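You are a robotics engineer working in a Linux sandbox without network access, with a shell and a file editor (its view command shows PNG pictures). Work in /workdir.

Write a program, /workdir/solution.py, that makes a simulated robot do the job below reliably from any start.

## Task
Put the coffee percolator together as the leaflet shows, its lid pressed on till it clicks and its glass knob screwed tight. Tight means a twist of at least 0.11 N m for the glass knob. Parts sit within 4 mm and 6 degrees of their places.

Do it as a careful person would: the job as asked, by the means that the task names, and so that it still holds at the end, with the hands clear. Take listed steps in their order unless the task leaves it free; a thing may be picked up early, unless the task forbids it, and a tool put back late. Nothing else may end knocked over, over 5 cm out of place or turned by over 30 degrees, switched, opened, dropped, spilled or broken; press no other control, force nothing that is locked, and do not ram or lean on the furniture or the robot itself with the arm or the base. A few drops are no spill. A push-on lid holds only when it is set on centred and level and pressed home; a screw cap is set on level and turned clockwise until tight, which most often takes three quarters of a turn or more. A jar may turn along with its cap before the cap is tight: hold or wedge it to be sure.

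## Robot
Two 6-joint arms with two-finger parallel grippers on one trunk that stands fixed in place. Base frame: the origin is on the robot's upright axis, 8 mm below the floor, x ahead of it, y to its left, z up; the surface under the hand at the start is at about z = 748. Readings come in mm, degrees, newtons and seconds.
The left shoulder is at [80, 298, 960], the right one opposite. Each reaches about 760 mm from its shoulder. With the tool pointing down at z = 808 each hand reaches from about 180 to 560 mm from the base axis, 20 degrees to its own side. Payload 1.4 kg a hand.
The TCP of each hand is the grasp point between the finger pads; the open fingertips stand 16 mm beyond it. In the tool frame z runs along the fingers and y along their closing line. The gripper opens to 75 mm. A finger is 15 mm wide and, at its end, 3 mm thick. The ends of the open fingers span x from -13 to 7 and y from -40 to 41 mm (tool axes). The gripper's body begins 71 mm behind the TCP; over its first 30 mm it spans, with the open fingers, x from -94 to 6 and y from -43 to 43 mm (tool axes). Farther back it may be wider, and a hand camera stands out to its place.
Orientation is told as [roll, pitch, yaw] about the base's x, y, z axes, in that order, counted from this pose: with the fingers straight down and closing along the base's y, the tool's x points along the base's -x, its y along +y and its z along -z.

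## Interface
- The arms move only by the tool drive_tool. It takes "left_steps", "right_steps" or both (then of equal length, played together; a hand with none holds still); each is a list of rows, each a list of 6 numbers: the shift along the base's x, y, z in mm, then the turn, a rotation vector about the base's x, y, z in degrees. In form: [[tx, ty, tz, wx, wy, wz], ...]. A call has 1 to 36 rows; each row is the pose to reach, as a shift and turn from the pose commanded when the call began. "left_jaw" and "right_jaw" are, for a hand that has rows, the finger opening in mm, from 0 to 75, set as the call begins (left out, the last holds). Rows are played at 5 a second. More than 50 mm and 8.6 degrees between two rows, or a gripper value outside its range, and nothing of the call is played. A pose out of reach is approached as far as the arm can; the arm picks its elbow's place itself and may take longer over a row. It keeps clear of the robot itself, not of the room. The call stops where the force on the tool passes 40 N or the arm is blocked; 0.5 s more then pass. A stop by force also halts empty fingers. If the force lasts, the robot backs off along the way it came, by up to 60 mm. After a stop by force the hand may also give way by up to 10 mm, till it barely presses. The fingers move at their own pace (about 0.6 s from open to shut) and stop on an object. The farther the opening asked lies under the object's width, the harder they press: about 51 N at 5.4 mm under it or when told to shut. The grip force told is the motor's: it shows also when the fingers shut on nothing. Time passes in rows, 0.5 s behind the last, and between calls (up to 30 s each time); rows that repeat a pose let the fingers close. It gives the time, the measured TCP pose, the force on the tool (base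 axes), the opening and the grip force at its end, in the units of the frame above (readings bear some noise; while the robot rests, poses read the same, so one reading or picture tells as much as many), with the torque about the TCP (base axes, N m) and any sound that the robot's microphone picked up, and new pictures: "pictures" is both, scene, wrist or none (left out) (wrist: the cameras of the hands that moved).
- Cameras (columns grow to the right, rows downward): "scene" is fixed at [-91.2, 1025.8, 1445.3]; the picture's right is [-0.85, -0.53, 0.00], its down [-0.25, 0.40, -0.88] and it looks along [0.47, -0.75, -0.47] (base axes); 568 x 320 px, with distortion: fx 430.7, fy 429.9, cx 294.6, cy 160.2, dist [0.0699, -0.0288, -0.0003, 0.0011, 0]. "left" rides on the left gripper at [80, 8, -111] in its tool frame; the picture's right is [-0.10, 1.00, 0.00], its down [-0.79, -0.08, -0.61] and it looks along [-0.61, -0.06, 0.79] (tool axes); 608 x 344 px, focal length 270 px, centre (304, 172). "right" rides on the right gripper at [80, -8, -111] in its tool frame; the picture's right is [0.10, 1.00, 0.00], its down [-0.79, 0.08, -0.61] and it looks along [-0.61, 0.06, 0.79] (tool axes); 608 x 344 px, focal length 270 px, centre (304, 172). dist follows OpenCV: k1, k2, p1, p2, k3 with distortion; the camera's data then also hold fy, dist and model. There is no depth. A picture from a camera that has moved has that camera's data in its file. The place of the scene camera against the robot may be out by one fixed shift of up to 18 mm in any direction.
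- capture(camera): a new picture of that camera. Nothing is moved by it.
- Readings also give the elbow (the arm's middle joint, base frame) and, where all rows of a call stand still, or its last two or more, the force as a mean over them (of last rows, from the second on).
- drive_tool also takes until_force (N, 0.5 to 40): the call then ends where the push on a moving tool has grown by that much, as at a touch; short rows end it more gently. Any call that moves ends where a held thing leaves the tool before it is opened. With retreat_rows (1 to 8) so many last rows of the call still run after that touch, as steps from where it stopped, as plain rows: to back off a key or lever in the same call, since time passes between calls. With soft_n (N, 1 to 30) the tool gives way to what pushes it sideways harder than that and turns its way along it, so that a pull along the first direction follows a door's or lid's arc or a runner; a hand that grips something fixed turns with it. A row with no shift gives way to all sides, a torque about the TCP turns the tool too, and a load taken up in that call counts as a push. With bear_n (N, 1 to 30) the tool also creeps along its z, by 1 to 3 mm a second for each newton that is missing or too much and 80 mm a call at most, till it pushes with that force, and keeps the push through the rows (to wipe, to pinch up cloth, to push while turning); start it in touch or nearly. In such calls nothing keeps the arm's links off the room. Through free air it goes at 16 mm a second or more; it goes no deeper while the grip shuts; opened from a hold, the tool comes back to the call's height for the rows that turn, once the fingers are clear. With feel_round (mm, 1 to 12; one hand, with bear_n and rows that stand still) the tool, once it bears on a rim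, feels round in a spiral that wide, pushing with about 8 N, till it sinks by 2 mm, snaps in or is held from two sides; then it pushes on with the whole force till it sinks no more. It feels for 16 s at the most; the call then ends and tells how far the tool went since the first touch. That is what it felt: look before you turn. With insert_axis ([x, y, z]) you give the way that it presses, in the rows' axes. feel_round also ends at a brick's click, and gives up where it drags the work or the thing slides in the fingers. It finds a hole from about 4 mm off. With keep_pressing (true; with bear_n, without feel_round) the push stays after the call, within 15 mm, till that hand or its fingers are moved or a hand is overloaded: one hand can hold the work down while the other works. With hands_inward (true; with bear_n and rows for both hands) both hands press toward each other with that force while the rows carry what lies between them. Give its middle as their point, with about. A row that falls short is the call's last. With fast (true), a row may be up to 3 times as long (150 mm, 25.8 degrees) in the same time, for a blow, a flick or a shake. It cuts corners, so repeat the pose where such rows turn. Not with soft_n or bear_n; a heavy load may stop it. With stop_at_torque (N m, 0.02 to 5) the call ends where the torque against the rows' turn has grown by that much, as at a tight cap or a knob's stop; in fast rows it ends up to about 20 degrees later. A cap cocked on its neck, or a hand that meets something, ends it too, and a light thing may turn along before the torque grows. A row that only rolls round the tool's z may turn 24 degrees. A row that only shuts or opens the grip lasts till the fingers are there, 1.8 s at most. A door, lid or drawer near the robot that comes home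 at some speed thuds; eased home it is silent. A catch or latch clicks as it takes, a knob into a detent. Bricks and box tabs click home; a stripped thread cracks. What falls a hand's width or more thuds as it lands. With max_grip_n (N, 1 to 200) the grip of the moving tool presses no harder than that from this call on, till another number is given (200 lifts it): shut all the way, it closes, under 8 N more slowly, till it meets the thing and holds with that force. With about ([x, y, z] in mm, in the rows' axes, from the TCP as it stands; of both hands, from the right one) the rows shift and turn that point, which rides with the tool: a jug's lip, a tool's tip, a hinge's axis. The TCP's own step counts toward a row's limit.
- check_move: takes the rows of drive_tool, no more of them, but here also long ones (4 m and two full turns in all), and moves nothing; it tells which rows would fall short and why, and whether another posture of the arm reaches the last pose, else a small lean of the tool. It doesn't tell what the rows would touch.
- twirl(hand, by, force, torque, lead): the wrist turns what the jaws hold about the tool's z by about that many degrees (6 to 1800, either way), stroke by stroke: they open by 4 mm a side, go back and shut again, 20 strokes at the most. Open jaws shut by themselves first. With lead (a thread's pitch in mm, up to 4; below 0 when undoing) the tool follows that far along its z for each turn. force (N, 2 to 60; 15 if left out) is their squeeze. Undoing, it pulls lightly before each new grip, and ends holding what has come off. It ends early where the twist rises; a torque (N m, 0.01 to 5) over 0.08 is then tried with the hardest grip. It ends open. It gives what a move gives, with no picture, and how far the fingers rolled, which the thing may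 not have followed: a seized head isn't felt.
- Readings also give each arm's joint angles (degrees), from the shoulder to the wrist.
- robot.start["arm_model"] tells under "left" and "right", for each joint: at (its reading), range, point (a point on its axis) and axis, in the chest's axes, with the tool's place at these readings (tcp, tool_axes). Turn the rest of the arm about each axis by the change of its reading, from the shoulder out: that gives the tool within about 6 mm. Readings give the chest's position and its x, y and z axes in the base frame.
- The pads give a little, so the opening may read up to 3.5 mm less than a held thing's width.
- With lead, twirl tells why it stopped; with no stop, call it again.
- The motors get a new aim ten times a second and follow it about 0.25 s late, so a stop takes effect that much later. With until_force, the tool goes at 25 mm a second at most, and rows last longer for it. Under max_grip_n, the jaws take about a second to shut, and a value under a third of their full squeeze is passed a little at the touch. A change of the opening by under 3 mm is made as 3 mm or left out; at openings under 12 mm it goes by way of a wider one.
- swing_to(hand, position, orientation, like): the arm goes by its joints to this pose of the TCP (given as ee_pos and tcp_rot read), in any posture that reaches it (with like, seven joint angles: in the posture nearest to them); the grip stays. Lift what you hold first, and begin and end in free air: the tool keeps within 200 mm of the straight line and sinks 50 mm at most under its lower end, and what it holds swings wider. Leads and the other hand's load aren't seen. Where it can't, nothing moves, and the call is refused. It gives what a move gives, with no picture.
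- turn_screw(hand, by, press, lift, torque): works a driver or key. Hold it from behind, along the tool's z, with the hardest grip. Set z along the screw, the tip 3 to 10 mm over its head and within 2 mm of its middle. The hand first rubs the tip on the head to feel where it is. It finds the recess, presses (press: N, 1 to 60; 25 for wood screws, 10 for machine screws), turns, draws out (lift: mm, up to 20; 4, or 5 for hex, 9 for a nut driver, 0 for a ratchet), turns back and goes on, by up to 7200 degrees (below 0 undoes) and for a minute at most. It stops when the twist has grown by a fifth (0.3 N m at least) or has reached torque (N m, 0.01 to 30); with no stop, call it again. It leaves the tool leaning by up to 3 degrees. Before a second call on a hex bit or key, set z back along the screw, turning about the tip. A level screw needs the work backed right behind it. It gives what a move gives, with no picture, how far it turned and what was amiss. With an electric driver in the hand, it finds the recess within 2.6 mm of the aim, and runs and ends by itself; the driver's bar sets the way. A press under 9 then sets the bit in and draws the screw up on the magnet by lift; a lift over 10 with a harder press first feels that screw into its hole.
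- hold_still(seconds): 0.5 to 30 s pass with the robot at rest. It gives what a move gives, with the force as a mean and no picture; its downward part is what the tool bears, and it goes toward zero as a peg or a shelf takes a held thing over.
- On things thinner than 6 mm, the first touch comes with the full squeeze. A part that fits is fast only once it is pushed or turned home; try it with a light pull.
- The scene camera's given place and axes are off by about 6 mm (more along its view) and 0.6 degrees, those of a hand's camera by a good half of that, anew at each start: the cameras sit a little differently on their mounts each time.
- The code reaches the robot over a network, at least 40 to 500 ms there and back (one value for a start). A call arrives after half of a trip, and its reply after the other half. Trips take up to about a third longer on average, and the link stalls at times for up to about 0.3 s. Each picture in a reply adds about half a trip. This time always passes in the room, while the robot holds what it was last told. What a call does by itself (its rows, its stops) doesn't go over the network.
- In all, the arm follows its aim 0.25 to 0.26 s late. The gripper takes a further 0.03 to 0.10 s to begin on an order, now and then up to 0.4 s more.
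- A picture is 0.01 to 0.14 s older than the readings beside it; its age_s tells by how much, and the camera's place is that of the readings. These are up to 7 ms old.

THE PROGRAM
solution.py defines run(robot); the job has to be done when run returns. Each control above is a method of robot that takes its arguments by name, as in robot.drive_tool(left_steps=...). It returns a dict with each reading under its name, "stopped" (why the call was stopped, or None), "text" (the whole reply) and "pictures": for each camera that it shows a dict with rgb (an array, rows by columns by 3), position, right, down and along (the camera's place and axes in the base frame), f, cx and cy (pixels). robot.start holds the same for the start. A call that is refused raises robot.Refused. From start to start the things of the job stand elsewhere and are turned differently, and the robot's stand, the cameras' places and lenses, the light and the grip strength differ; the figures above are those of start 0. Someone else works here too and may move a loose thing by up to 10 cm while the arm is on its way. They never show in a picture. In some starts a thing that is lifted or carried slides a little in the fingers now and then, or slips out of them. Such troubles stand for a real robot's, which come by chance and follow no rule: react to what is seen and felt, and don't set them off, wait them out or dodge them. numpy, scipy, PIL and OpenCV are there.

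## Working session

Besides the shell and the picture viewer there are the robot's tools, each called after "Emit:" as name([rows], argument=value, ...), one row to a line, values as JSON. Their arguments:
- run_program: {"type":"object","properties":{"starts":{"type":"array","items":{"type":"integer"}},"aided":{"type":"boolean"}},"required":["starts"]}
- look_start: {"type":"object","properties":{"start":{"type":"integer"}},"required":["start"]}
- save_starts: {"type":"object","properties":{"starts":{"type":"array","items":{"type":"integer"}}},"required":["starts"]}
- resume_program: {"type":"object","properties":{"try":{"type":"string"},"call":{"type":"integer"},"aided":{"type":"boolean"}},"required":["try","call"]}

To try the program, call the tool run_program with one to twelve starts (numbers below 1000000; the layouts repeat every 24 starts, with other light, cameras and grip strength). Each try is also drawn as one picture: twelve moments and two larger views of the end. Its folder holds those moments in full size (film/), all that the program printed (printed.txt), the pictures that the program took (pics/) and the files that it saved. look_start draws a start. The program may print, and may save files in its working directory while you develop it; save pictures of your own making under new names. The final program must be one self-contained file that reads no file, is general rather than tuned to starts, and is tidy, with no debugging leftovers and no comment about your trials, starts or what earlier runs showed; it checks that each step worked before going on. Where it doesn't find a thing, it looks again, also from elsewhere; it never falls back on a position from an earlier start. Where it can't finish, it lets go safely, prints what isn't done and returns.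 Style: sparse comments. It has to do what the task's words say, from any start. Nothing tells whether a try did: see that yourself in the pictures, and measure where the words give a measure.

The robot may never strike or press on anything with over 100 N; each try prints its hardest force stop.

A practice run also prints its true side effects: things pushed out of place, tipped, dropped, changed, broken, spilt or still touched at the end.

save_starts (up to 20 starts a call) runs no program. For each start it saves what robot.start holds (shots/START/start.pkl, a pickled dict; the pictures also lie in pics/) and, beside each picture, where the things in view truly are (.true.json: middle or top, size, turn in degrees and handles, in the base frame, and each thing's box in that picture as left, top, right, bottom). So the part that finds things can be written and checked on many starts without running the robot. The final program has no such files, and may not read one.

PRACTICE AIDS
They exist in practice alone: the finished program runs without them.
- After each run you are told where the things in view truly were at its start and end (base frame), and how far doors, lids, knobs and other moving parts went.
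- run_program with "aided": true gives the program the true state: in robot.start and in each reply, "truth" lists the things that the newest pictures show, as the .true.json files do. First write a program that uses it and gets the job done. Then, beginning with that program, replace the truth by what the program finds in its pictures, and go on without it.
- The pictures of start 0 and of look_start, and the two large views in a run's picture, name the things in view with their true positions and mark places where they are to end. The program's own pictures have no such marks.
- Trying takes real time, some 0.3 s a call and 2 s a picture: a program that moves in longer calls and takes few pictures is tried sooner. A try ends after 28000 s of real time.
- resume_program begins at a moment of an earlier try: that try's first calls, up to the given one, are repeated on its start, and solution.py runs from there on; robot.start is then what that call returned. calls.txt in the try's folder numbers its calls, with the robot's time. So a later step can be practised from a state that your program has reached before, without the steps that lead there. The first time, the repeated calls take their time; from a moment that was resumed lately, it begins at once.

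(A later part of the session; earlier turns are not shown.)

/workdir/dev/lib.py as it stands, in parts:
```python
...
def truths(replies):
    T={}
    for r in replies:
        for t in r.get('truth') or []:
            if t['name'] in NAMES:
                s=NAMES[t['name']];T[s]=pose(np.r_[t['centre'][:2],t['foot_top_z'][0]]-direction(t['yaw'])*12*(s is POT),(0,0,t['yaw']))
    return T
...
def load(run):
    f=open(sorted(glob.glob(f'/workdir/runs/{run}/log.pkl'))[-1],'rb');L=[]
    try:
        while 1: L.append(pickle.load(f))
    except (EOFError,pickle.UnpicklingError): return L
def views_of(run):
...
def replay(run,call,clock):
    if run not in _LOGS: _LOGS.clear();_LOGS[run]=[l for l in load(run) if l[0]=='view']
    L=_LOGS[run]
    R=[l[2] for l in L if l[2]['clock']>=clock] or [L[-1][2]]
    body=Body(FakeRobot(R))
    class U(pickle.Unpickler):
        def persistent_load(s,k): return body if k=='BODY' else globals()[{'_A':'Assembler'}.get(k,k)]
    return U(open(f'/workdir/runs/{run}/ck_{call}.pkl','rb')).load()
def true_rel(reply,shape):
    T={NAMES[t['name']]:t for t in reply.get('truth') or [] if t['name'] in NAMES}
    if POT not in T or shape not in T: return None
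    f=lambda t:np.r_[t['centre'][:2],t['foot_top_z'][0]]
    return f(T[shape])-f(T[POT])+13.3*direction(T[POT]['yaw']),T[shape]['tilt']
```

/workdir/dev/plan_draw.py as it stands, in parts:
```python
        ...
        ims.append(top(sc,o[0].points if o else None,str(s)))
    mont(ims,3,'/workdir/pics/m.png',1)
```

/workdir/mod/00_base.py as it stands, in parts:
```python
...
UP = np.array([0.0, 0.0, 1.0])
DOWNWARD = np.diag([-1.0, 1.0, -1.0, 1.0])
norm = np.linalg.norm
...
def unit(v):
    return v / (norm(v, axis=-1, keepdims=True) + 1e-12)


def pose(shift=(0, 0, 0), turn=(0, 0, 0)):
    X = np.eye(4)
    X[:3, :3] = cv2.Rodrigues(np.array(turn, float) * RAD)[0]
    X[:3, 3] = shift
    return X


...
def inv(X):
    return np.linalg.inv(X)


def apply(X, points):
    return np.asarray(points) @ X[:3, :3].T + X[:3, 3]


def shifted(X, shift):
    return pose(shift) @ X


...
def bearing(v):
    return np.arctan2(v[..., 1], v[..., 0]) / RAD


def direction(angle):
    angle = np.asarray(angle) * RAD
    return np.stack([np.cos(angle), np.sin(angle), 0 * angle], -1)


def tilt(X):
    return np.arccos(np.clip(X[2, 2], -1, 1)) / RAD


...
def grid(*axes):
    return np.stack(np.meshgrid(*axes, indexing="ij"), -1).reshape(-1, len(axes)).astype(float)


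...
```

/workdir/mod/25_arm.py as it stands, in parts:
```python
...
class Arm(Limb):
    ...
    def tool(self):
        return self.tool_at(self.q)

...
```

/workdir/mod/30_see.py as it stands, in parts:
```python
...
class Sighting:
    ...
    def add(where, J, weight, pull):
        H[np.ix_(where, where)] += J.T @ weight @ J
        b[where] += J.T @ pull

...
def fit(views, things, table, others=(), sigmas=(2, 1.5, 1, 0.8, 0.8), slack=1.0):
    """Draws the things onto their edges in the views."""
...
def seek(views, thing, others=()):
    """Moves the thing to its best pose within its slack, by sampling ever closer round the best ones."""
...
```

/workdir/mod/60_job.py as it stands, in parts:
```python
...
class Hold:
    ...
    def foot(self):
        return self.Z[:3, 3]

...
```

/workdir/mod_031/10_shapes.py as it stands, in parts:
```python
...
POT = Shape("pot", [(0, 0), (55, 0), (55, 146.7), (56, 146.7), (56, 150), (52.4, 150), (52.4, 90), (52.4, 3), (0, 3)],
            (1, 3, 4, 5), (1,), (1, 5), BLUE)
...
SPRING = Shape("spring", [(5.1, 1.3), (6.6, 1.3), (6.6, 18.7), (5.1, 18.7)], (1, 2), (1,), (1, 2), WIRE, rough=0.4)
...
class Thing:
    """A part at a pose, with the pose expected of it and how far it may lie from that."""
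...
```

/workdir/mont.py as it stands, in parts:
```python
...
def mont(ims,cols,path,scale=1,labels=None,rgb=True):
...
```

```bash
cd /workdir && for d in runs/029* runs/03*; do n=$(basename $d); ./L $n | awk -v n=$n '/^spring .* cost/{on=1;p=$2" p"$6} on&&/ pick /{l=$0; sub(/.*\)\] /,"",l); sub(/\].*/,"]",l)} on&&/held spri/{h=$0; sub(/.*held spri /,"",h); sub(/\[\(.*\)\]/,"",h); print n,p,l,h; on=0}' | cut -c1-130; done; ./L 038_start69 | grep -B6 -A8 "left the tool" | grep -v SETBACK | cut -c1-140
```

```text
029_start22 left p24.0 [3.11 0.92 1.81] [2.2 -0.7 191.3] t2.7  T[1.6 -0.2 191. ] t1 T[0.6 -1.2 4. ] t0
029_start5 left p33.0 [2.57 -0.63 1.33] [-0.5 -1. 189.2] t1.4  T[-0.8 -1.1 188. ] t0 T[0.2 -0.1 4. ] t0
029_start8 left p24.0 [2.43 0.88 2.62] [0.5 1.8 188.7] t2.5  T[0.9 1.9 189. ] t0 T[-1.1 1.9 4. ] t1
031_start16 left p33.0 [1.27 -1.27 1.55] [1.6 -1.1 185.9] t2.0  T[0.7 -1.5 185. ] t0 T[-0.3 -1.5 4. ] t0
031_start20 right p49.5 [0.75 0.61 2.35] [0.4 1.6 180.6] t0.6  T[-3.2 -0.3 183. ] t0 T[0.8 -1.3 4. ] t0
031_start3 right p49.5 [1.93 -0.92 1.55] [1.9 -0.4 185.7] t2.4  T[3.7 0.9 186. ] t0 T[-0.3 -1.1 4. ] t0
031_start59 left p48.0 [1.21 -0.32 1.66] [2.7 -2.4 188. ] t0.5  T[-1.5 0.6 191. ] t1 T[-1.5 -0.4 4. ] t1
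031_start61 left p27.0 [3.66 0.55 1.12] [6.2 -4.3 191. ] t3.9  T[7.3 -4.2 189. ] t2 T[0.3 -0.2 4. ] t0
031_start64 left p30.0 [2.61 0.92 1.77] [2.1 2.5 188.2] t2.3  T[1.9 2.4 187. ] t1 T[-1.1 1.4 4. ] t0
035_start16 left p33.0 [1.77 0.49 1.46] [3.1 -0.5 192.2] t2.1  T[2.7 -1. 190. ] t1 T[0.7 -1. 4. ] t0
035_start20 right p48.0 [-0.63 1.03 2.71] [-3.1 -1.6 185.1] t2.2  T[-1.9 -1.5 185. ] t3 T[1.1 -0.5 4. ] t0
035_start22 left p27.0 [2.53 0.25 1.59] [4. -0.4 191.7] t1.2  T[4. -1. 190.] t1 T[-0. 1. 4.] t0
035_start3 right p49.5 [2.09 -0.6 1.5 ] [-4.4 -3.6 184.7] t2.6  T[0.7 -1.1 184. ] t1 T[-0.3 0.9 4. ] t0
035_start4 right p33.0 [1.48 -1.29 0.95] [1.7 2.3 191.4] t0.2  T[1.6 2.2 192. ] t1 T[-1.4 0.2 4. ] t1
035_start59 left p49.5 [1.28 0.27 1.2 ] [-3.8 -5.9 189.8] t1.9  T[-5.4 -5.1 191. ] t1 T[-2.4 0.9 4. ] t0
035_start61 right p24.0 [1.77 1.74 0.49] [3.1 7.1 187.9] t0.3  T[0.3 4.3 190. ] t0 T[0.3 -1.7 4. ] t0
035_start69 right p24.0 [-6.23 2.53 -3.2 ] [1.2 4.1 190.9] t1.7  T[-4.9 -1.7 195. ] t1 T[-0.9 1.3 4. ] t1
038_start10 left p24.0 [5.87 -0.72 -2.54] [1.6 -2.4 189.5] t1.1  T[-1.3 1.1 194. ] t1 T[1.7 -0.9 4. ] t1
038_start11 left p49.5 [1.09 2.99 4.19] [-3.3 -2.2 185.7] t0.4  T[-1.7 -2.9 187. ] t0 T[-0.7 0.1 4. ] t0
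038_start12 right p27.0 [4.88 2.22 -0.65] [0.3 5.4 189.9] t1.0  T[-4.9 2.7 192. ] t1 T[-0.9 -1.3 4. ] t0
038_start12 right p24.0 [5.27 1.9 -2.08] [0.7 -0.4 183.2] t0.8  T[-2.9 -2.3 187. ] t0 T[0.1 -0.3 4. ] t0
038_start14 right p36.0 [4.99 1.77 1.22] [1.9 -0.2 186.3] t0.7  T[-5.6 -3.3 191. ] t1 T[-1.6 -1.3 4. ] t1
038_start14 right p36.0 [6.1 3.41 0.14] [3.4 0.6 183.4] t0.8  T[-4.6 -2.3 190. ] t0 T[-0.6 -1.3 4. ] t0
038_start14 right p36.0 [3.25 0.66 2.84] [1.3 0.8 182.9] t0.7  T[-2.6 -0.3 185. ] t0 T[-1.6 -1.3 4. ] t0
038_start3 right p49.5 [2.78 1.22 1.42] [-3.7 -1.8 181.3] t2.5  T[-4.4 -2.9 181. ] t1 T[0.6 1.1 4. ] t0
038_start69 right p24.0 [-14.77 1.36 2.2 ] [-0.4 1.7 190.6] t0.2  T[-1.6 1.6 191. ] t1 T[-0.6 0.6 4. ] t0
== ck 165 basket 267.6
basket left cost 0.0 pitch 24.0 h 18 t 267.6
#42 pick [(.5,448)] [2.5 2.72 2.66] [24.02 -0.94 -48.48]
#43 pick [(.5,447 .56,443)] [2.89 2.99 2.8 ] [0.76 1.51 0.01]
#44 pick [(.5,447 .56,443)] [2.6 2.72 2.91] [0.03 -0.45 0.17]
 grip 14.2 32.4
 !stopped 176 stopped in row 7 (left hand): the held thing left the tool; the commanded pose is now the measured one
 ! 176 heard: thud
table 741.4 handle 318 ([428.0,18.0,818.0],[743.0,893.0],yaw,-45.0,tilt,0)
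== ck 204 basket 323.9
basket left cost 0.0 pitch 24.0 h 18 t 323.9
#45 pick [(.53,449)] [1.89 1.97 2.56] [22.64 -1.9 -48.52]
#46 pick [(.52,449 .57,443)] [2.12 2.25 2.56] [0.62 0.63 -0.04]
 grip 14.0 32.6
== ck 214 over pot 350.2
#47#48 held bask [-1.5 -0.8 179.9] t1.1 [(.78,131 .68,383 .72,324 .75,228)] T[-1.6 -1.4 180. ] t1 T[-0.6 -1.4 4. ] t0
--
== ck 307 plate 466.4
plate right cost 0.0 pitch 24.0 h 5 t 466.4
#95 pick [(.59,306)] [-1.23 -2.06 3.75] [21.51 1.52 -45.58]
#96 pick [(.68,311)] [-0.92 -4.23 3.79] [-0.19 -2.16 0.46]
#97 pick [(.68,311 .69,311)] [-0.89 -3.88 3.72] [-0.6 1.35 0.3 ]
 grip 20.8 35.8
 !stopped 320 stopped in row 6 (right hand): the held thing left the tool; the commanded pose is now the measured one
 ! 320 heard: thud
table 741.73 handle 318 ([428.0,18.0,818.0],[743.0,893.0],yaw,-45.0,tilt,0)
== ck 348 plate 524.7
plate right cost 0.0 pitch 24.0 h 5 t 524.7
#98 pick [(.6,301)] [-1.38 -2.72 3.74] [22.23 -0. -43.87]
#99 pick [(.6,301 .69,309)] [-1.41 -2.61 3.49] [0.39 0.14 -1.05]
 grip 19.4 32.5
== ck 358 over pot 549.9
#100#101 held plat [-1.8 1.9 189.2] t0.5 [(.84,102 .77,266 .67,339 .66,161)] T[-1.6 1.6 189. ] t0 T[-0.6 0.6 4. ] t0
```

```bash
cd /workdir && cat > dev/springset.py <<'E'
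# collects own views of the spring with its true pose in the camera frame
from dev.lib import *
out=[]
for run in sorted(os.path.basename(d) for p in ('029*','031*','035*','038*') for d in glob.glob('/workdir/runs/'+p)):
    V=views_of(run)
    for call,tag,clock in cks(run):
        if tag!='over pot': continue
        job=replay(run,call,clock)
        if job.hold.shape is not SPRING: continue
        name=job.hold.arm.name
        before=[v for v in V if v.clock<clock and v.arm.name==name][-1]
        after=[v for v in V if v.clock>=clock and v.arm.name==name][:3]
        P=[]
        for v in after:
            t=true_rel(v.reply,SPRING)
            if t is None or t[0][2]<163 or t[1]>4: break
            pot=Thing(POT,pose(job.pot_foot),(3,3,2,.4,.4,1),False,150);seek([v],pot);fit([v],[pot],0,slack=.01)
            P.append(apply(inv(v.X),pot.top+t[0]+(10-150)*UP))
        if not P: continue
        c=np.mean(P,0);foot=apply(before.X,c)-10*UP
        print(run,name,'p%.0f'%tilt(before.tool@DOWNWARD),c.round(1),np.std(P,0).round(1),'z over table %.1f'%(foot[2]-job.scene.table),'true table %.1f'%(before.T[SPRING]['foot_top_z'][0]-job.scene.table))
        out.append(dict(run=run,rgb=before.rgb,f=before.f,centre=before.centre,X=before.X,clear=before.clear,foot=foot,table=job.scene.table,held=after[0].rgb,clock=before.clock))
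pickle.dump(out,open('springs.pkl','wb'))
ims=[]
for o in out:
    x=apply(inv(o['X']),o['foot']+10*UP);u,v=(o['centre']+o['f']*x[:2]/x[2]).round().astype(int)
    ims.append(cv2.resize(o['rgb'][v-30:v+30,u-22:u+22][::-1,::-1],None,fx=5,fy=5,interpolation=cv2.INTER_CUBIC))
mont(ims[-21:],7,'pics/m.png',1,[o['run'] for o in out][-21:])
E
python3 -m dev.springset
```

```text
029_start22 left p24 [  1.6 -15.2 145.5] [0.4 0.3 0.8] z over table 0.9 true table -0.5
029_start5 left p33 [ -2.5 -18.4 137.9] [0.3 0.3 0.2] z over table 1.4 true table 0.3
029_start8 left p24 [  3.3 -11.5 137.9] [0.1 0.2 0.3] z over table 2.9 true table -0.8
031_start16 left p32 [ -1.8 -17.1 146.8] [0.2 0.7 0.4] z over table 0.9 true table 1.7
031_start20 right p49 [ -0.4 -17.3 138.2] [0.2 0.2 0.4] z over table 3.4 true table 0.7
031_start3 right p49 [ -0.1 -11.3 148.1] [0.2 0.4 0.2] z over table 1.1 true table 0.9
031_start59 left p48 [ -1.8 -11.2 147. ] [0.2 0.2 0.3] z over table 4.7 true table 0.9
031_start61 left p27 [ -2.1 -12.4 150.1] [0.  0.1 0.1] z over table -1.6 true table 0.0
031_start64 left p30 [  4.5 -13.2 140. ] [0.4 0.8 0.2] z over table 2.1 true table 2.6
035_start16 left p33 [ -2.6 -18.4 145.8] [0.3 0.7 0.5] z over table 1.4 true table 1.6
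035_start20 right p48 [ -0.9 -16.5 136.6] [0.2 0.3 0.2] z over table 3.3 true table 1.3
035_start22 left p27 [  1.4 -17.7 147.3] [0.2 0.7 0.2] z over table 0.8 true table -1.4
035_start3 right p50 [  0.1 -13.4 146.2] [0.4 0.1 0.1] z over table 1.4 true table 0.5
035_start4 right p33 [ -0.3 -14.4 148.8] [0.2 0.3 0.1] z over table 1.2 true table 0.3
035_start59 left p50 [ -2.5 -15.4 145.5] [0.1 0.2 0.3] z over table 2.9 true table 1.1
035_start61 right p24 [ -1.5 -18.6 146.2] [0.3 0.3 0.4] z over table 0.8 true table 0.1
035_start69 right p24 [  3.9 -17.5 124.8] [0.2 0.2 0.1] z over table 3.5 true table 2.4
038_start10 left p24 [  0.3 -17.2 135.7] [0.3 0.2 0.2] z over table 2.0 true table 0.1
038_start11 left p49 [  3.3 -16.7 143.2] [0.4 0.2 0.1] z over table 6.1 true table 0.5
038_start12 right p27 [  1.9 -16.9 143. ] [0.4 0.9 0.4] z over table 0.4 true table 0.9
038_start12 right p24 [  2.  -15.6 142.7] [0.3 0.3 0.2] z over table 0.4 true table 0.3
038_start14 right p36 [  0.1 -16.5 131.1] [0.3 0.4 0. ] z over table 5.2 true table 2.7
038_start14 right p36 [  0.1 -15.  131.4] [0.  0.4 0.4] z over table 4.1 true table 2.7
038_start14 right p36 [  0.1 -15.9 135.9] [0.1 0.5 0.1] z over table 4.5 true table 2.7
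038_start3 right p50 [ -0.1 -12.9 142.7] [0.1 0.2 0.1] z over table 1.3 true table 0.9
038_start69 right p24 [  3.3 -17.9 131.4] [0.6 0.  0.1] z over table 4.0 true table 2.4
```

View /workdir/pics/m.png

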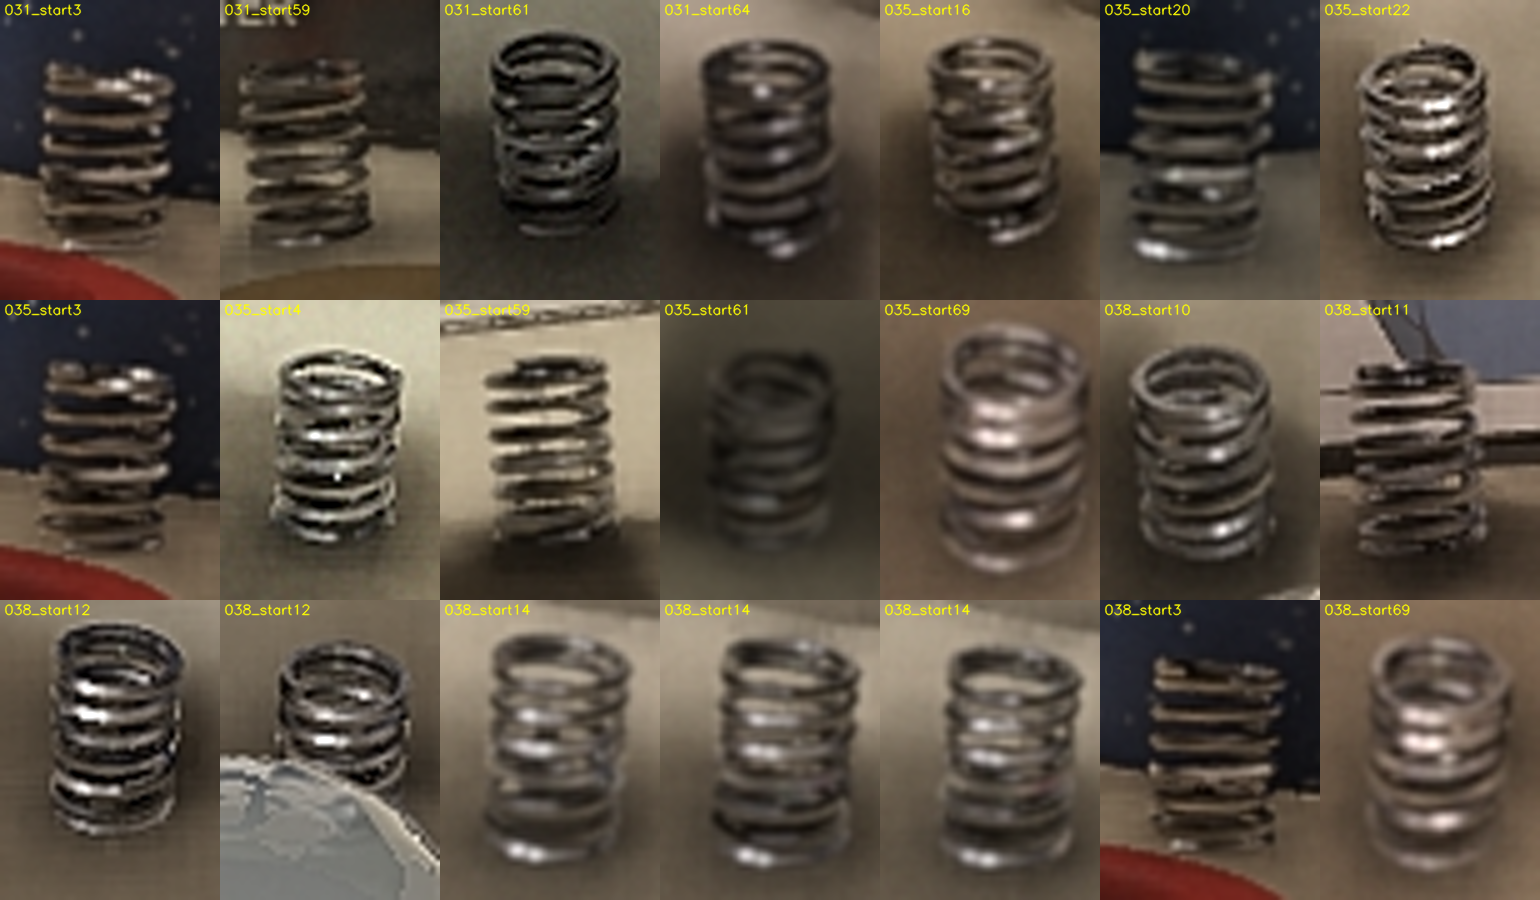

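```bash
cd /workdir && sed -n 1,30p mod/00_base.py && cat > dev/helix.py <<'E'
from dev.lib import *
from scipy.optimize import least_squares
D=pickle.load(open('springs.pkl','rb'))
class H:
    def __init__(s,o):
        s.o=o;s.Z=inv(o['X'])@pose(o['foot']+10*UP);s.f=o['f'];s.c=o['centre']
        eye=inv(s.Z)[:3,3];s.Z=s.Z@pose(turn=(0,0,bearing(eye)))
        uv=s.proj(apply(s.Z,SPRING.hull-10*UP));lo=(uv.min(0)-7).astype(int);hi=(uv.max(0)+8).astype(int)
        g=o['rgb'][lo[1]:hi[1],lo[0]:hi[0]].mean(2).astype('f4');s.shape=g.shape
        s.g=cv2.GaussianBlur(g,(0,0),.5)/(cv2.GaussianBlur(g,(0,0),4)+10)
        s.px=grid(np.arange(lo[1],hi[1]),np.arange(lo[0],hi[0]))[:,::-1]
        s.ok=o['clear'][lo[1]:hi[1],lo[0]:hi[0]].ravel()
    def proj(s,x): return s.c+s.f*x[...,:2]/x[...,2:]
    def res(s,p,G,img=False):
        R,pitch,turns,w,hand=G
        ray=unit(s.Z[:3,3]);Z=shifted(s.Z,np.r_[p[:2],0]+p[2]*ray)
        t=np.linspace(-turns/2,turns/2,700);a=p[3]*50+hand*360*t
        out=direction(a);x=apply(Z,R*out+pitch*t[:,None]*UP);uv=s.proj(x)
        F=np.zeros((len(s.px),9))
        for half in (out[:,0]<0,out[:,0]>=0):
            d,k=cKDTree(uv[half]).query(s.px,distance_upper_bound=4);k=np.minimum(k,half.sum()-1)
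            r=s.f*w/x[half][k,2];cover=np.clip(r-d+.5,0,1)[:,None]
            nx,ny=((s.px-uv[half][k])/np.maximum(r,d)[:,None]).T
            nz=1-nx**2-ny**2;cx,cy=out[half][k,:2].T
            F=F*(1-cover)+cover*np.c_[np.ones(len(d)),nx,ny,nz,nz*ny,nz*cx,nz*cy,cx,nz*cx*cx]
        F=cv2.GaussianBlur(F.reshape(*s.shape,-1),(0,0),.7)
        A=np.dstack([F,s.g]);A=(A-cv2.GaussianBlur(A,(0,0),2.5)).reshape(len(s.px),-1)*s.ok[:,None]
        m=A[:,:-1]@np.linalg.lstsq(A[:,:-1],A[:,-1],rcond=None)[0]
        if img: return np.hstack([A[:,-1].reshape(s.shape),m.reshape(s.shape)])/A[:,-1].std()
        return (A[:,-1]-m)/norm(A[:,-1])
    def fit(s,G,starts=None):
        if starts is None:
            C=[(0,dv,0,a/50) for dv in(-.8,0,.8) for a in range(0,360,45)]
            starts=sorted(C,key=lambda p:norm(s.res(p,G)))[:2]
        best=min((least_squares(lambda p:s.res(p-100,G),np.add(p,100),diff_step=.001,x_scale=(1,1,10,1),max_nfev=8) for p in starts),key=lambda r:r.cost)
        return best.x-100,1-2*best.cost
if __name__=='__main__':
    Hs=[H(o) for o in D]
    for hand in(1,-1):
      for pitch,turns in((3.6,5),(4,4.5),(3.3,5.5)):
        r=[h.fit((6.1,pitch,turns,.9,hand)) for h in Hs[::3]]
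        print(hand,pitch,turns,np.array([q for p,q in r]),np.array([p[2] for p,q in r]).round(1))
E
time python3 -m dev.helix
```

```text
"""Assembles the coffee percolator with two arms, guided by the hand cameras.

Lengths are in mm, angles in degrees, poses are 4x4 matrices in the base frame.
"""
from contextlib import suppress
from dataclasses import dataclass, field
from functools import cached_property, lru_cache
from itertools import product
from operator import itemgetter

import cv2
import numpy as np
from scipy.spatial import cKDTree
from scipy.spatial.transform import Rotation

RAD = np.pi / 180
UP = np.array([0.0, 0.0, 1.0])
DOWNWARD = np.diag([-1.0, 1.0, -1.0, 1.0])
norm = np.linalg.norm
first = itemgetter(0)


class Setback(Exception):
    """A step did not work out."""


# ---------------------------------------------------------------- geometry

def unit(v):
    return v / (norm(v, axis=-1, keepdims=True) + 1e-12)
1 3.6 5 [0.26 0.17 0.19 0.21 0.31 0.19 0.13 0.27 0.22] [-0.2  5.7  2.9  8.1 10.9  0.2 -0.9  1.8  6. ]
1 4 4.5 [0.17 0.08 0.16 0.08 0.09 0.27 0.18 0.19 0.06] [ 1.7 -0.1  4.9  3.9  2.4  9.1 -8.6  4.  -1.5]
1 3.3 5.5 [0.3  0.2  0.23 0.28 0.34 0.36 0.16 0.26 0.39] [ 2.2  2.1  0.3  3.9  5.2  6.4  3.3 -1.8  6.2]
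-1 3.6 5 [0.22 0.22 0.14 0.16 0.25 0.24 0.11 0.26 0.25] [-1.7  6.4  2.9  5.8  5.5  2.5 -6.9  4.4  6.2]
-1 4 4.5 [0.16 0.14 0.1  0.07 0.11 0.17 0.12 0.26 0.09] [ 4.1 -9.4  6.6 -0.6  2.   4.5 -0.   5.   3.4]
-1 3.3 5.5 [0.25 0.24 0.2  0.24 0.28 0.29 0.09 0.2  0.29] [ 0.5  5.   0.1  3.9 -1.3  2.6 -1.7 -0.3  1.4]
real	0m9.766s
user	0m9.377s
sys	0m0.324s
```

```bash
cd /workdir && cat > dev/a.py <<'E'
from dev.helix import *
Hs=[H(o) for o in D]
for hand in(1,-1):
  for pitch,turns in((3.1,6),(3.3,5.75),(2.85,6.5)):
    r=[h.fit((6.1,pitch,turns,.8,hand)) for h in Hs[::3]]
    print(hand,pitch,turns,np.array([q for p,q in r]),np.array([p[2] for p,q in r]).round(1))
ims=[]
for k in (12,13,14,18,19,24):
    o=D[k];x=apply(inv(o['X']),o['foot']+10*UP);u,v=(o['centre']+o['f']*x[:2]/x[2]).round().astype(int)
    c=o['rgb'][v-27:v+27,u-17:u+17][::-1,::-1]/255;c=(c/c.max())**.7*255
    ims.append(cv2.resize(c.astype('u1'),None,fx=8,fy=8,interpolation=cv2.INTER_LANCZOS4))
mont(ims,6,'pics/m.png',1,['']*6)
E
python3 -m dev.a
```

```text
1 3.1 6 [0.24 0.17 0.24 0.21 0.34 0.32 0.2  0.19 0.34] [-2.2  3.2 -0.7 -0.1 -1.5 -0.7 -0.7  0.4  0. ]
1 3.3 5.75 [0.27 0.16 0.22 0.21 0.34 0.34 0.14 0.28 0.34] [-0.8  0.7 -0.7  3.   6.3  6.8  0.7 -6.7  5.2]
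1 2.85 6.5 [0.18 0.15 0.22 0.18 0.23 0.18 0.2  0.13 0.27] [-2.9 -1.1 -5.7 -4.7 -6.2  1.4  5.  -5.  -2.6]
-1 3.1 6 [0.18 0.18 0.19 0.19 0.25 0.28 0.16 0.17 0.28] [-0.5  0.5 -1.6  0.3 -2.3 -2.8  1.2 -3.3 -0.2]
-1 3.3 5.75 [0.26 0.24 0.16 0.22 0.28 0.27 0.11 0.27 0.29] [ 0.4 -0.3  0.5  0.9 -0.8  2.   1.1 -7.9  0.2]
-1 2.85 6.5 [0.17 0.12 0.13 0.19 0.13 0.19 0.15 0.14 0.21] [-3.7 -0.3 -4.  -3.6 -2.2  3.5  3.  -5.  -2.1]
```

View /workdir/pics/m.png

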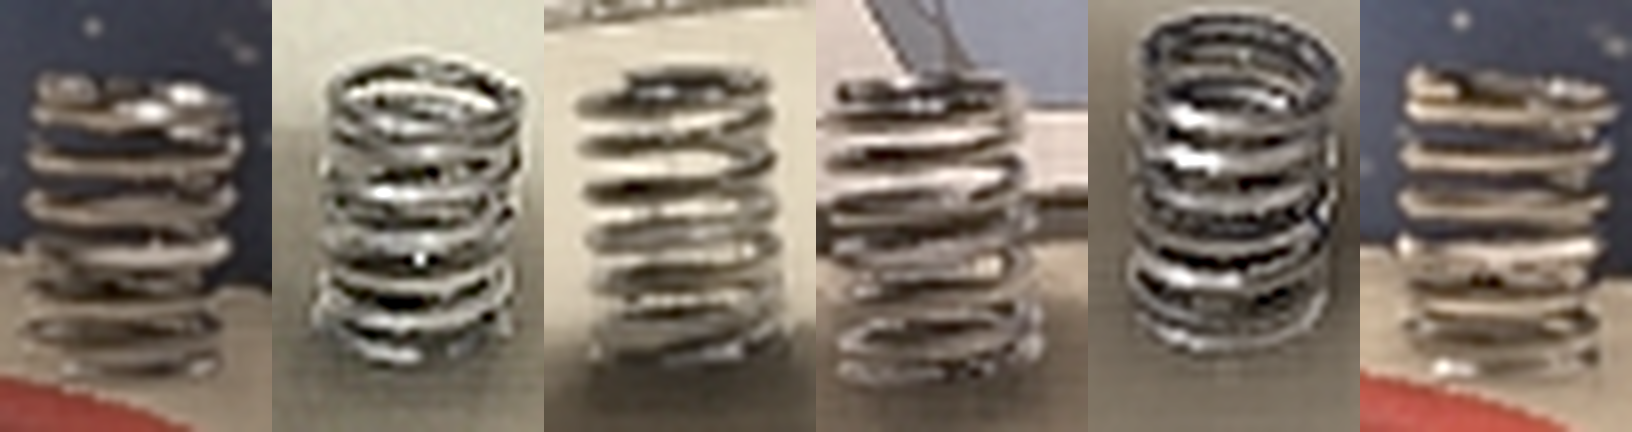

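```bash
cd /workdir && python3 - <<'E'
import re
s=open('dev/helix.py').read()
s=s.replace("R,pitch,turns,w,hand=G","R,pitch,turns,w,top=G;hand=1").replace("pitch*t[:,None]*UP","np.clip(pitch*t,-top,top)[:,None]*UP")
s=s.replace("cx,nz*cx*cx]","cx,nz*cx*cx,t[half][k],t[half][k]*ny,nx*cy]").replace("len(s.px),9","len(s.px),12")
open('dev/helix.py','w').write(s)
E
cat > dev/a.py <<'E'
from dev.helix import *
Hs=[H(o) for o in D]
for G in ((6.1,3.1,6.5,.7,9.3),(6.1,3.1,6,.7,10),(6.1,3.1,7,.7,9.3)):
  G=np.array(G)
  for it in range(3):
    r=[h.fit(G) for h in Hs]
    P=[p*(1,1,0,1) for p,q in r]
    f=lambda g:np.concatenate([h.res(p,g-100) for h,p in zip(Hs,P)])
    print(G,'R2 %.3f'%np.mean([q for p,q in r]),np.array([p[2] for p,q in r]).round(1))
    G=least_squares(f,G+100,diff_step=.0003,max_nfev=8).x-100
ims=[cv2.resize(np.clip(128+35*h.res(p,G,1),0,255).astype('u1')[::-1,::-1],(330,240),interpolation=cv2.INTER_CUBIC)[...,None].repeat(3,2) for h,(p,q) in zip(Hs,r)]
mont(ims[10:25],5,'pics/m.png',1,['']*15)
E
time python3 -m dev.a
```

```text
[6.1 3.1 6.5 0.7 9.3] R2 0.311 [ 0.7  2.9  0.6  7.2  2.9  0.1 -1.  -2.  -2.3  2.1  3.3  1.  -0.   0.9  2.2  0.2  0.3  2.3  2.   2.7  0.3 -1.9 -3.1 -1.8  0.1  0.7]
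[6.14 3.12 6.59 0.87 8.83] R2 0.357 [-0.   4.   3.6  1.9  3.8  0.3 -0.6 -1.3  0.6  3.   1.7 -0.5 -0.2  3.   4.8 -0.6  0.8  0.7  1.7  4.  -0.6 -0.9 -0.9  1.   0.2 -1.2]
[6.19 3.13 6.65 0.9  8.65] R2 0.371 [ 0.   2.   0.4  1.9  3.9  0.5  2.9 -0.8  1.4  2.2  3.8 -1.2  0.2  2.1  5.2 -1.7 -0.   0.1  5.7  3.9 -0.4 -0.8  1.   2.4  1.4  2.1]
[ 6.1  3.1  6.   0.7 10. ] R2 0.303 [ 0.5  0.1 -1.  -0.3  2.2  0.7 -0.9 -0.2  0.7  2.   1.8 -0.2 -0.2  2.3  0.6 -1.5 -1.8  2.7 -1.   2.2 -0.8 -2.1 -1.2 -0.7  0.2 -2.4]
[ 6.11  3.1   6.01  0.94 10.  ] R2 0.328 [-0.   2.4 -0.2  0.3  5.9  0.3 -0.5 -1.2  1.2  2.8  6.8  1.8 -0.9  3.   2.1 -0.7  1.6  0.8 -0.5  3.4  0.1 -2.  -1.4 -0.7  4.5 -0.4]
[ 6.1   3.09  6.01  1.   10.  ] R2 0.328 [-0.2  4.  -0.4  2.4  6.9  0.1 -0.6 -2.1  3.9  3.7  7.9  2.9 -0.7  3.   1.6  4.   0.4  3.4 -0.7  2.9  1.2 -0.9 -2.2 -1.2  0.5 -1.4]
[6.1 3.1 7.  0.7 9.3] R2 0.334 [-1.1  1.4 -0.6  4.   2.  -0.  -0.4  0.2  1.7  2.4  0.4 -1.4 -0.2  1.9  1.6 -0.9 -0.   0.1  2.5  4.4  0.  -1.   0.2  0.5  0.1  0.6]
[6.1  3.12 7.04 0.76 9.2 ] R2 0.340 [-1.9  0.2 -0.7  0.5  2.6  0.5  0.8 -0.1  1.2  3.4  1.1 -0.1 -0.3  1.7  2.1 -2.1 -0.8  0.5  1.5  1.9  1.2 -0.  -0.5  0.7  0.8 -0.8]
[6.12 3.13 7.07 0.78 9.13] R2 0.344 [-1.2  2.8 -0.1  1.7  1.6  0.6 -0.1 -0.4  1.6  2.4  0.9  0.4 -0.6  2.4  2.8 -0.5  0.5  0.8  3.9  2.3  0.3 -0.3 -1.3  0.4 -0.2  0.6]
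real	1m1.223s
user	1m0.737s
sys	0m0.476s
```

View /workdir/pics/m.png

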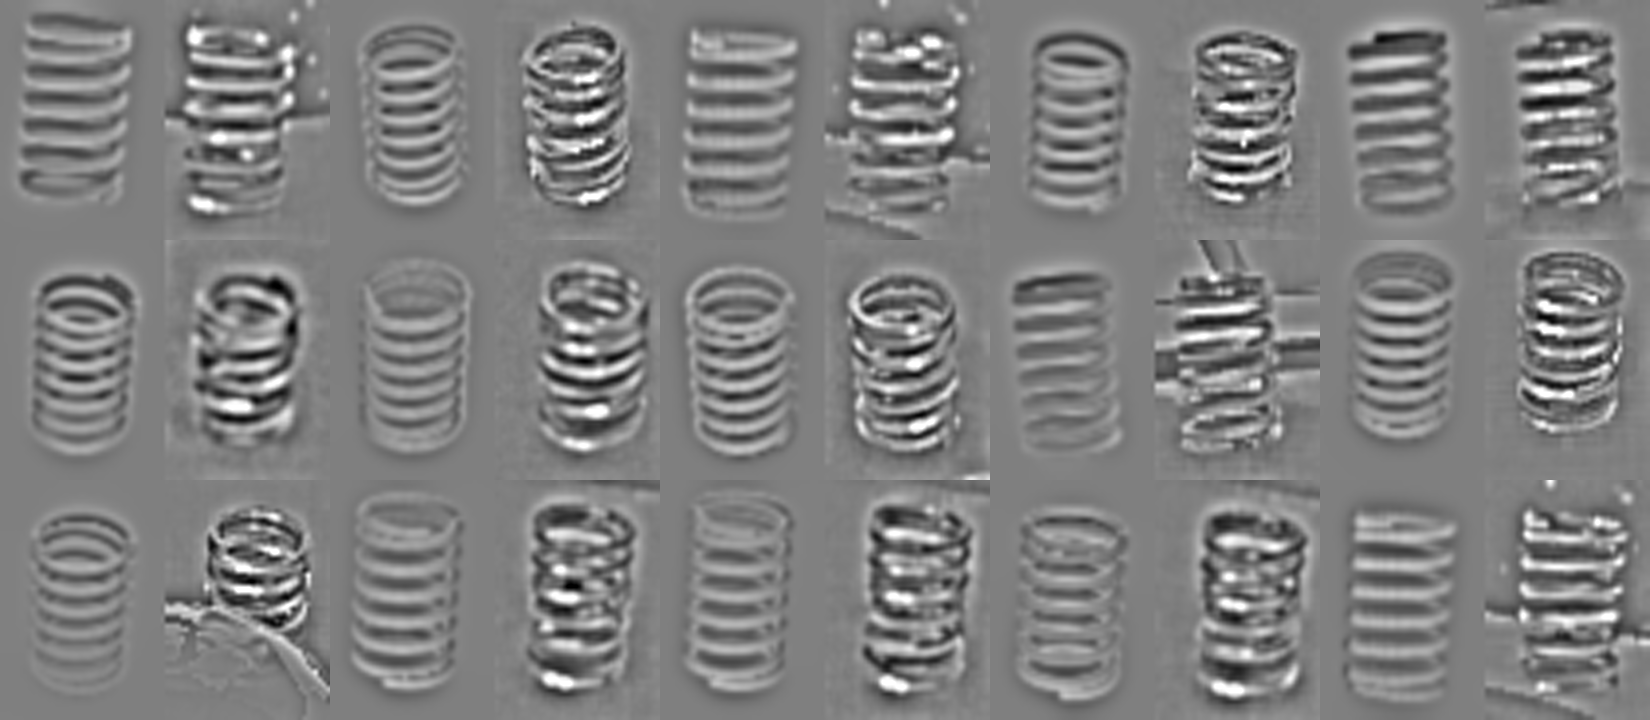

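```bash
cd /workdir; sed -n 92,108p runs/038_start59/calls.txt | cut -c1-330; cat mod/20_kin.py; ./L 038_start69 | sed -n '/ck .* spring/,/over pot/p' | head -20
```

```text
92 161.7 s drive_tool
93 161.8 s capture
94 170.0 s drive_tool
95 172.8 s drive_tool
96 172.9 s capture
97 175.6 s drive_tool
98 175.7 s capture
99 178.6 s drive_tool
100 179.6 s drive_tool
101 180.6 s drive_tool
102 181.8 s drive_tool
103 182.8 s drive_tool
104 184.1 s drive_tool
105 185.1 s drive_tool
106 186.1 s drive_tool
107 187.1 s drive_tool
108 188.2 s drive_tool
# ---------------------------------------------------------------- the arms' build

JOINT_POINTS = np.array([(60, 0, 919.1), (80, 0, 960), (80, 0, 1224), (325, 0, 1284), (325, 0, 1210), (325, 0, 1210)])
JOINT_AXES = np.array([(0, 0, 1), (0, 1, 0), (0, 1, 0), (0, 1, 0), (-1, 0, 0), (0, 0, -1)], float)
LINKS = [pose(step) for step in np.diff(np.vstack([JOINT_POINTS, (281, 0, 1043.7)]), axis=0)]
UPPER_ARM, FOREARM, FULL_STRETCH = 264.0, np.hypot(245, 60), 511.0
TRUNK_FRONT, TRUNK_TOP = 195.0, 1000.0
JOINT_LOW = np.array([-120, -60, -60, -140, -80, -112])
JOINT_HIGH = np.array([120, 112, 70, -5, 80, 112])
OVERRUN = 2.8

# A finger in the tool frame, y counted from its pad.
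FINGER_EDGE = np.array([(6, 20.64, -45), (6, 14.4, -30), (6, 10.19, -20), (6, 6.18, -10), (6, 4.5, 0), (6, 1.83, 15),
                        (6, 0.67, 16), (6, -0.78, 16), (-5, -0.66, 16), (-13, -0.81, 7), (-27, -0.4, -11),
                        (-42, 0.68, -28)]) - (-0.8, 0, 3.2)
FINGER_PIECES = (np.vstack([FINGER_EDGE[3:11], (-27, 4, -14)]),
                 np.array([(6.8, -0.7, -13), (6.8, 6.2, -13), (-27, -0.4, -14), (-27, 4, -14), (6.8, 28, -59),
                           (6.8, 0, -71), (6.8, 20, -71), (-55, 0, -43), (-55, 14, -58), (-55, 0, -71)]),
                 np.array([(-55, 0, -43), (-95, 0, -54), (-95, 6, -54), (-55, 14, -58), (-55, 14, -71), (-95, 0, -71),
                           (-55, 0, -71), (-95, 6, -71)]))
HAND_PIECES = (grid((-94, 6), (-44, 44), (-101, -70)), grid((-80, -8), (-36, 36), (-200, -101)))
CAMERA_PIECES = (np.array([(x, y, z) for x, z in ((104, -121), (88, -101), (68, -117), (84, -137)) for y in (-21, 21)]),
                 grid((-8, 80), (-14, 14), (-140, -120)))


def hand_pieces(opening):
    return [(piece + (0, opening / 2, 0)) * (1, sign, 1) for piece in FINGER_PIECES for sign in (-1, 1)] + list(HAND_PIECES)


def chain(side, q, errors=None):
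    """The frames of the six joints and of the tool, each with a small error of its own if given."""
    if errors is not None:
        q, errors = q + joint_shift(q, errors[:3]), np.r_[0, 0, 0, errors[3:]]
    X = pose(JOINT_POINTS[0] + (0, 300 * side, 0))
    frames = []
    for i in range(7):
        if errors is not None:
            X = X @ motion(errors[6 * i:6 * i + 6])
        frames.append(X)
        if i < 6:
            X = X @ pose(turn=JOINT_AXES[i] * q[i]) @ LINKS[i]
        if i == 5:
            X = X @ DOWNWARD
    return frames


def joint_shift(q, shift):
    """The turns by which the joints shift the tool. They are limited, so the shift fades as the arm stretches."""
    frames = np.array(chain(0, q))
    axes = np.einsum("nij,nj->ni", frames[:6, :3, :3], JOINT_AXES)
    J = np.c_[np.cross(axes, frames[6, :3, 3] - frames[:6, :3, 3]) * RAD, axes]
    turn = np.linalg.solve(J @ J.T + 1e-6 * np.eye(6), J[:, :3] @ shift)
    return turn / max(abs(turn).max() / 10, 1)


def solve_joints(side, X):
    """Joint angles of the ideal arm for tool poses, and how far these stretch it."""
    wrist = X[..., :3, 3] - 44 * X[..., :3, 0] - 166.3 * X[..., :3, 2] - (60, 300 * side, 960)
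    q1 = bearing(wrist)
    R = X[..., :3, :3] @ DOWNWARD[:3, :3]
    out, across = (np.einsum("...i,...ij->...j", direction(q1 + turn), R) for turn in (0, 90))
    lean = np.arctan2(out[..., 2], R[..., 2, 2])
    q5 = np.arcsin(np.clip(across[..., 2], -1, 1))
    q6 = -np.arctan2(across[..., 0], across[..., 1])
    r, z = norm(wrist[..., :2], axis=-1) - 20 + 74 * np.sin(lean), wrist[..., 2] + 74 * np.cos(lean)
    stretch = np.hypot(r, z)
    q2 = np.arctan2(r, z) - np.arccos(np.clip((stretch ** 2 + UPPER_ARM ** 2 - FOREARM ** 2) / (2 * stretch * UPPER_ARM), -1, 1))
    q3 = np.arccos(np.clip((stretch ** 2 - UPPER_ARM ** 2 - FOREARM ** 2) / (2 * UPPER_ARM * FOREARM), -1, 1)) - np.arctan2(245, 60)
    return np.stack([q1 * RAD, q2, q3, lean - q2 - q3, q5, q6], -1) / RAD, stretch


def link_error_weights():
    """Inverse covariance of the link errors. Most lies in the wrist, and leaves the TCP right at one posture."""
    sigma = np.tile([0.6, 0.6, 0.6, 0.3, 0.2, 0.2], (7, 1))
    sigma[3, 4], sigma[4, 3], sigma[5, 5], sigma[6, 1], sigma[0, 4] = 2.5, 1.5, 2.0, 2.5, 0.4
    frames = chain(0, [0, 26, 4, -30, 0, 0])
    spread = np.eye(42)
    for i in (3, 4, 5):
        spread[:3, 6 * i + 3:6 * i + 6] = -carry(frames[i], pose(frames[6][:3, 3]))[:3, 3:]
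    spread *= sigma.ravel()
    return inv(spread @ spread.T)


LINK_ERROR_WEIGHTS = link_error_weights()


def camera_pose(picture):
    X = pose(picture["position"])
    X[:3, :3] = Rotation.from_matrix(np.array([picture[k] for k in ("right", "down", "along")]).T).as_matrix()
    return X


class Limb:
    """What is known of one arm's true build."""

    def __init__(self, name, start):
        self.name = name
        self.side = 1 if name == "left" else -1
        self.root = np.array([60.0, 300.0 * self.side, 0.0])
        self.errors = np.zeros(42)
        self.mount = self.told_mount = inv(self.read_pose(start)) @ camera_pose(start["pictures"][name])
        self.table_tint = None

    def read_pose(self, reply):
        X = pose(reply[self.name + "_ee_pos"])
        X[:3, :3] = Rotation.from_euler("xyz", reply[self.name + "_tcp_rot"], degrees=True).as_matrix()
        return X @ DOWNWARD

    def read_joints(self, reply):
        return solve_joints(self.side, self.read_pose(reply))[0]

    def tool_at(self, q):
        return chain(self.side, q, self.errors)[6]

    def joints_for(self, X):
        """The joint readings at which the tool truly is at X, or None."""
        ideal = X
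        for _ in range(16):
            q, stretch = solve_joints(self.side, ideal)
            reached = self.tool_at(q)
            if distance(reached, X) < 0.05:
                break
            ideal = X @ inv(reached) @ chain(self.side, q)[6]
        if stretch > 170 and (q > JOINT_LOW - OVERRUN).all() and (q < JOINT_HIGH + OVERRUN).all():
            return q
        return None


== ck 70 spring 125.8
rearrange? spring 1175.91 15.19
spring left cost 15.19 pitch 54.75 h 9 t 125.8
 aside -3.75 [31.69 84.16 45. ]
#18 pick [(.66,43 .73,52)] [6.51 1.51 2.81] [49.65 -18.56 -24.54]
#19 pick [(.68,73)] [7.8 3.31 5.12] [1.67 2.65 2.03]
#20 pick [(.69,73 .67,73)] [7.88 3.14 5.24] [-0.19 -0.49 -0.03]
 grip 14.0 14.7
 stand 32.24 [500. -180. 754.64] 14.74 3
#21 confirm [(.56,52)] [3.59 -3.49 1.38] ([490.0,-185.0,753.0],[743.0,763.0],yaw,125.0,tilt,0)
spring right cost 0.0 pitch 24.0 h 9 t 169.3
 aside -5.5 [12.84 -88.92 10. ]
#22 pick [(.67,44 .64,52)] [-14.51 1.79 1.97] [8.56 8.5 -46.99]
#23 pick [(.66,44 .66,52 .5,72)] [-14.77 1.36 2.2 ] [-0.33 -0.45 0.99]
 grip 13.2 15.0
== ck 104 over pot 201.2
```

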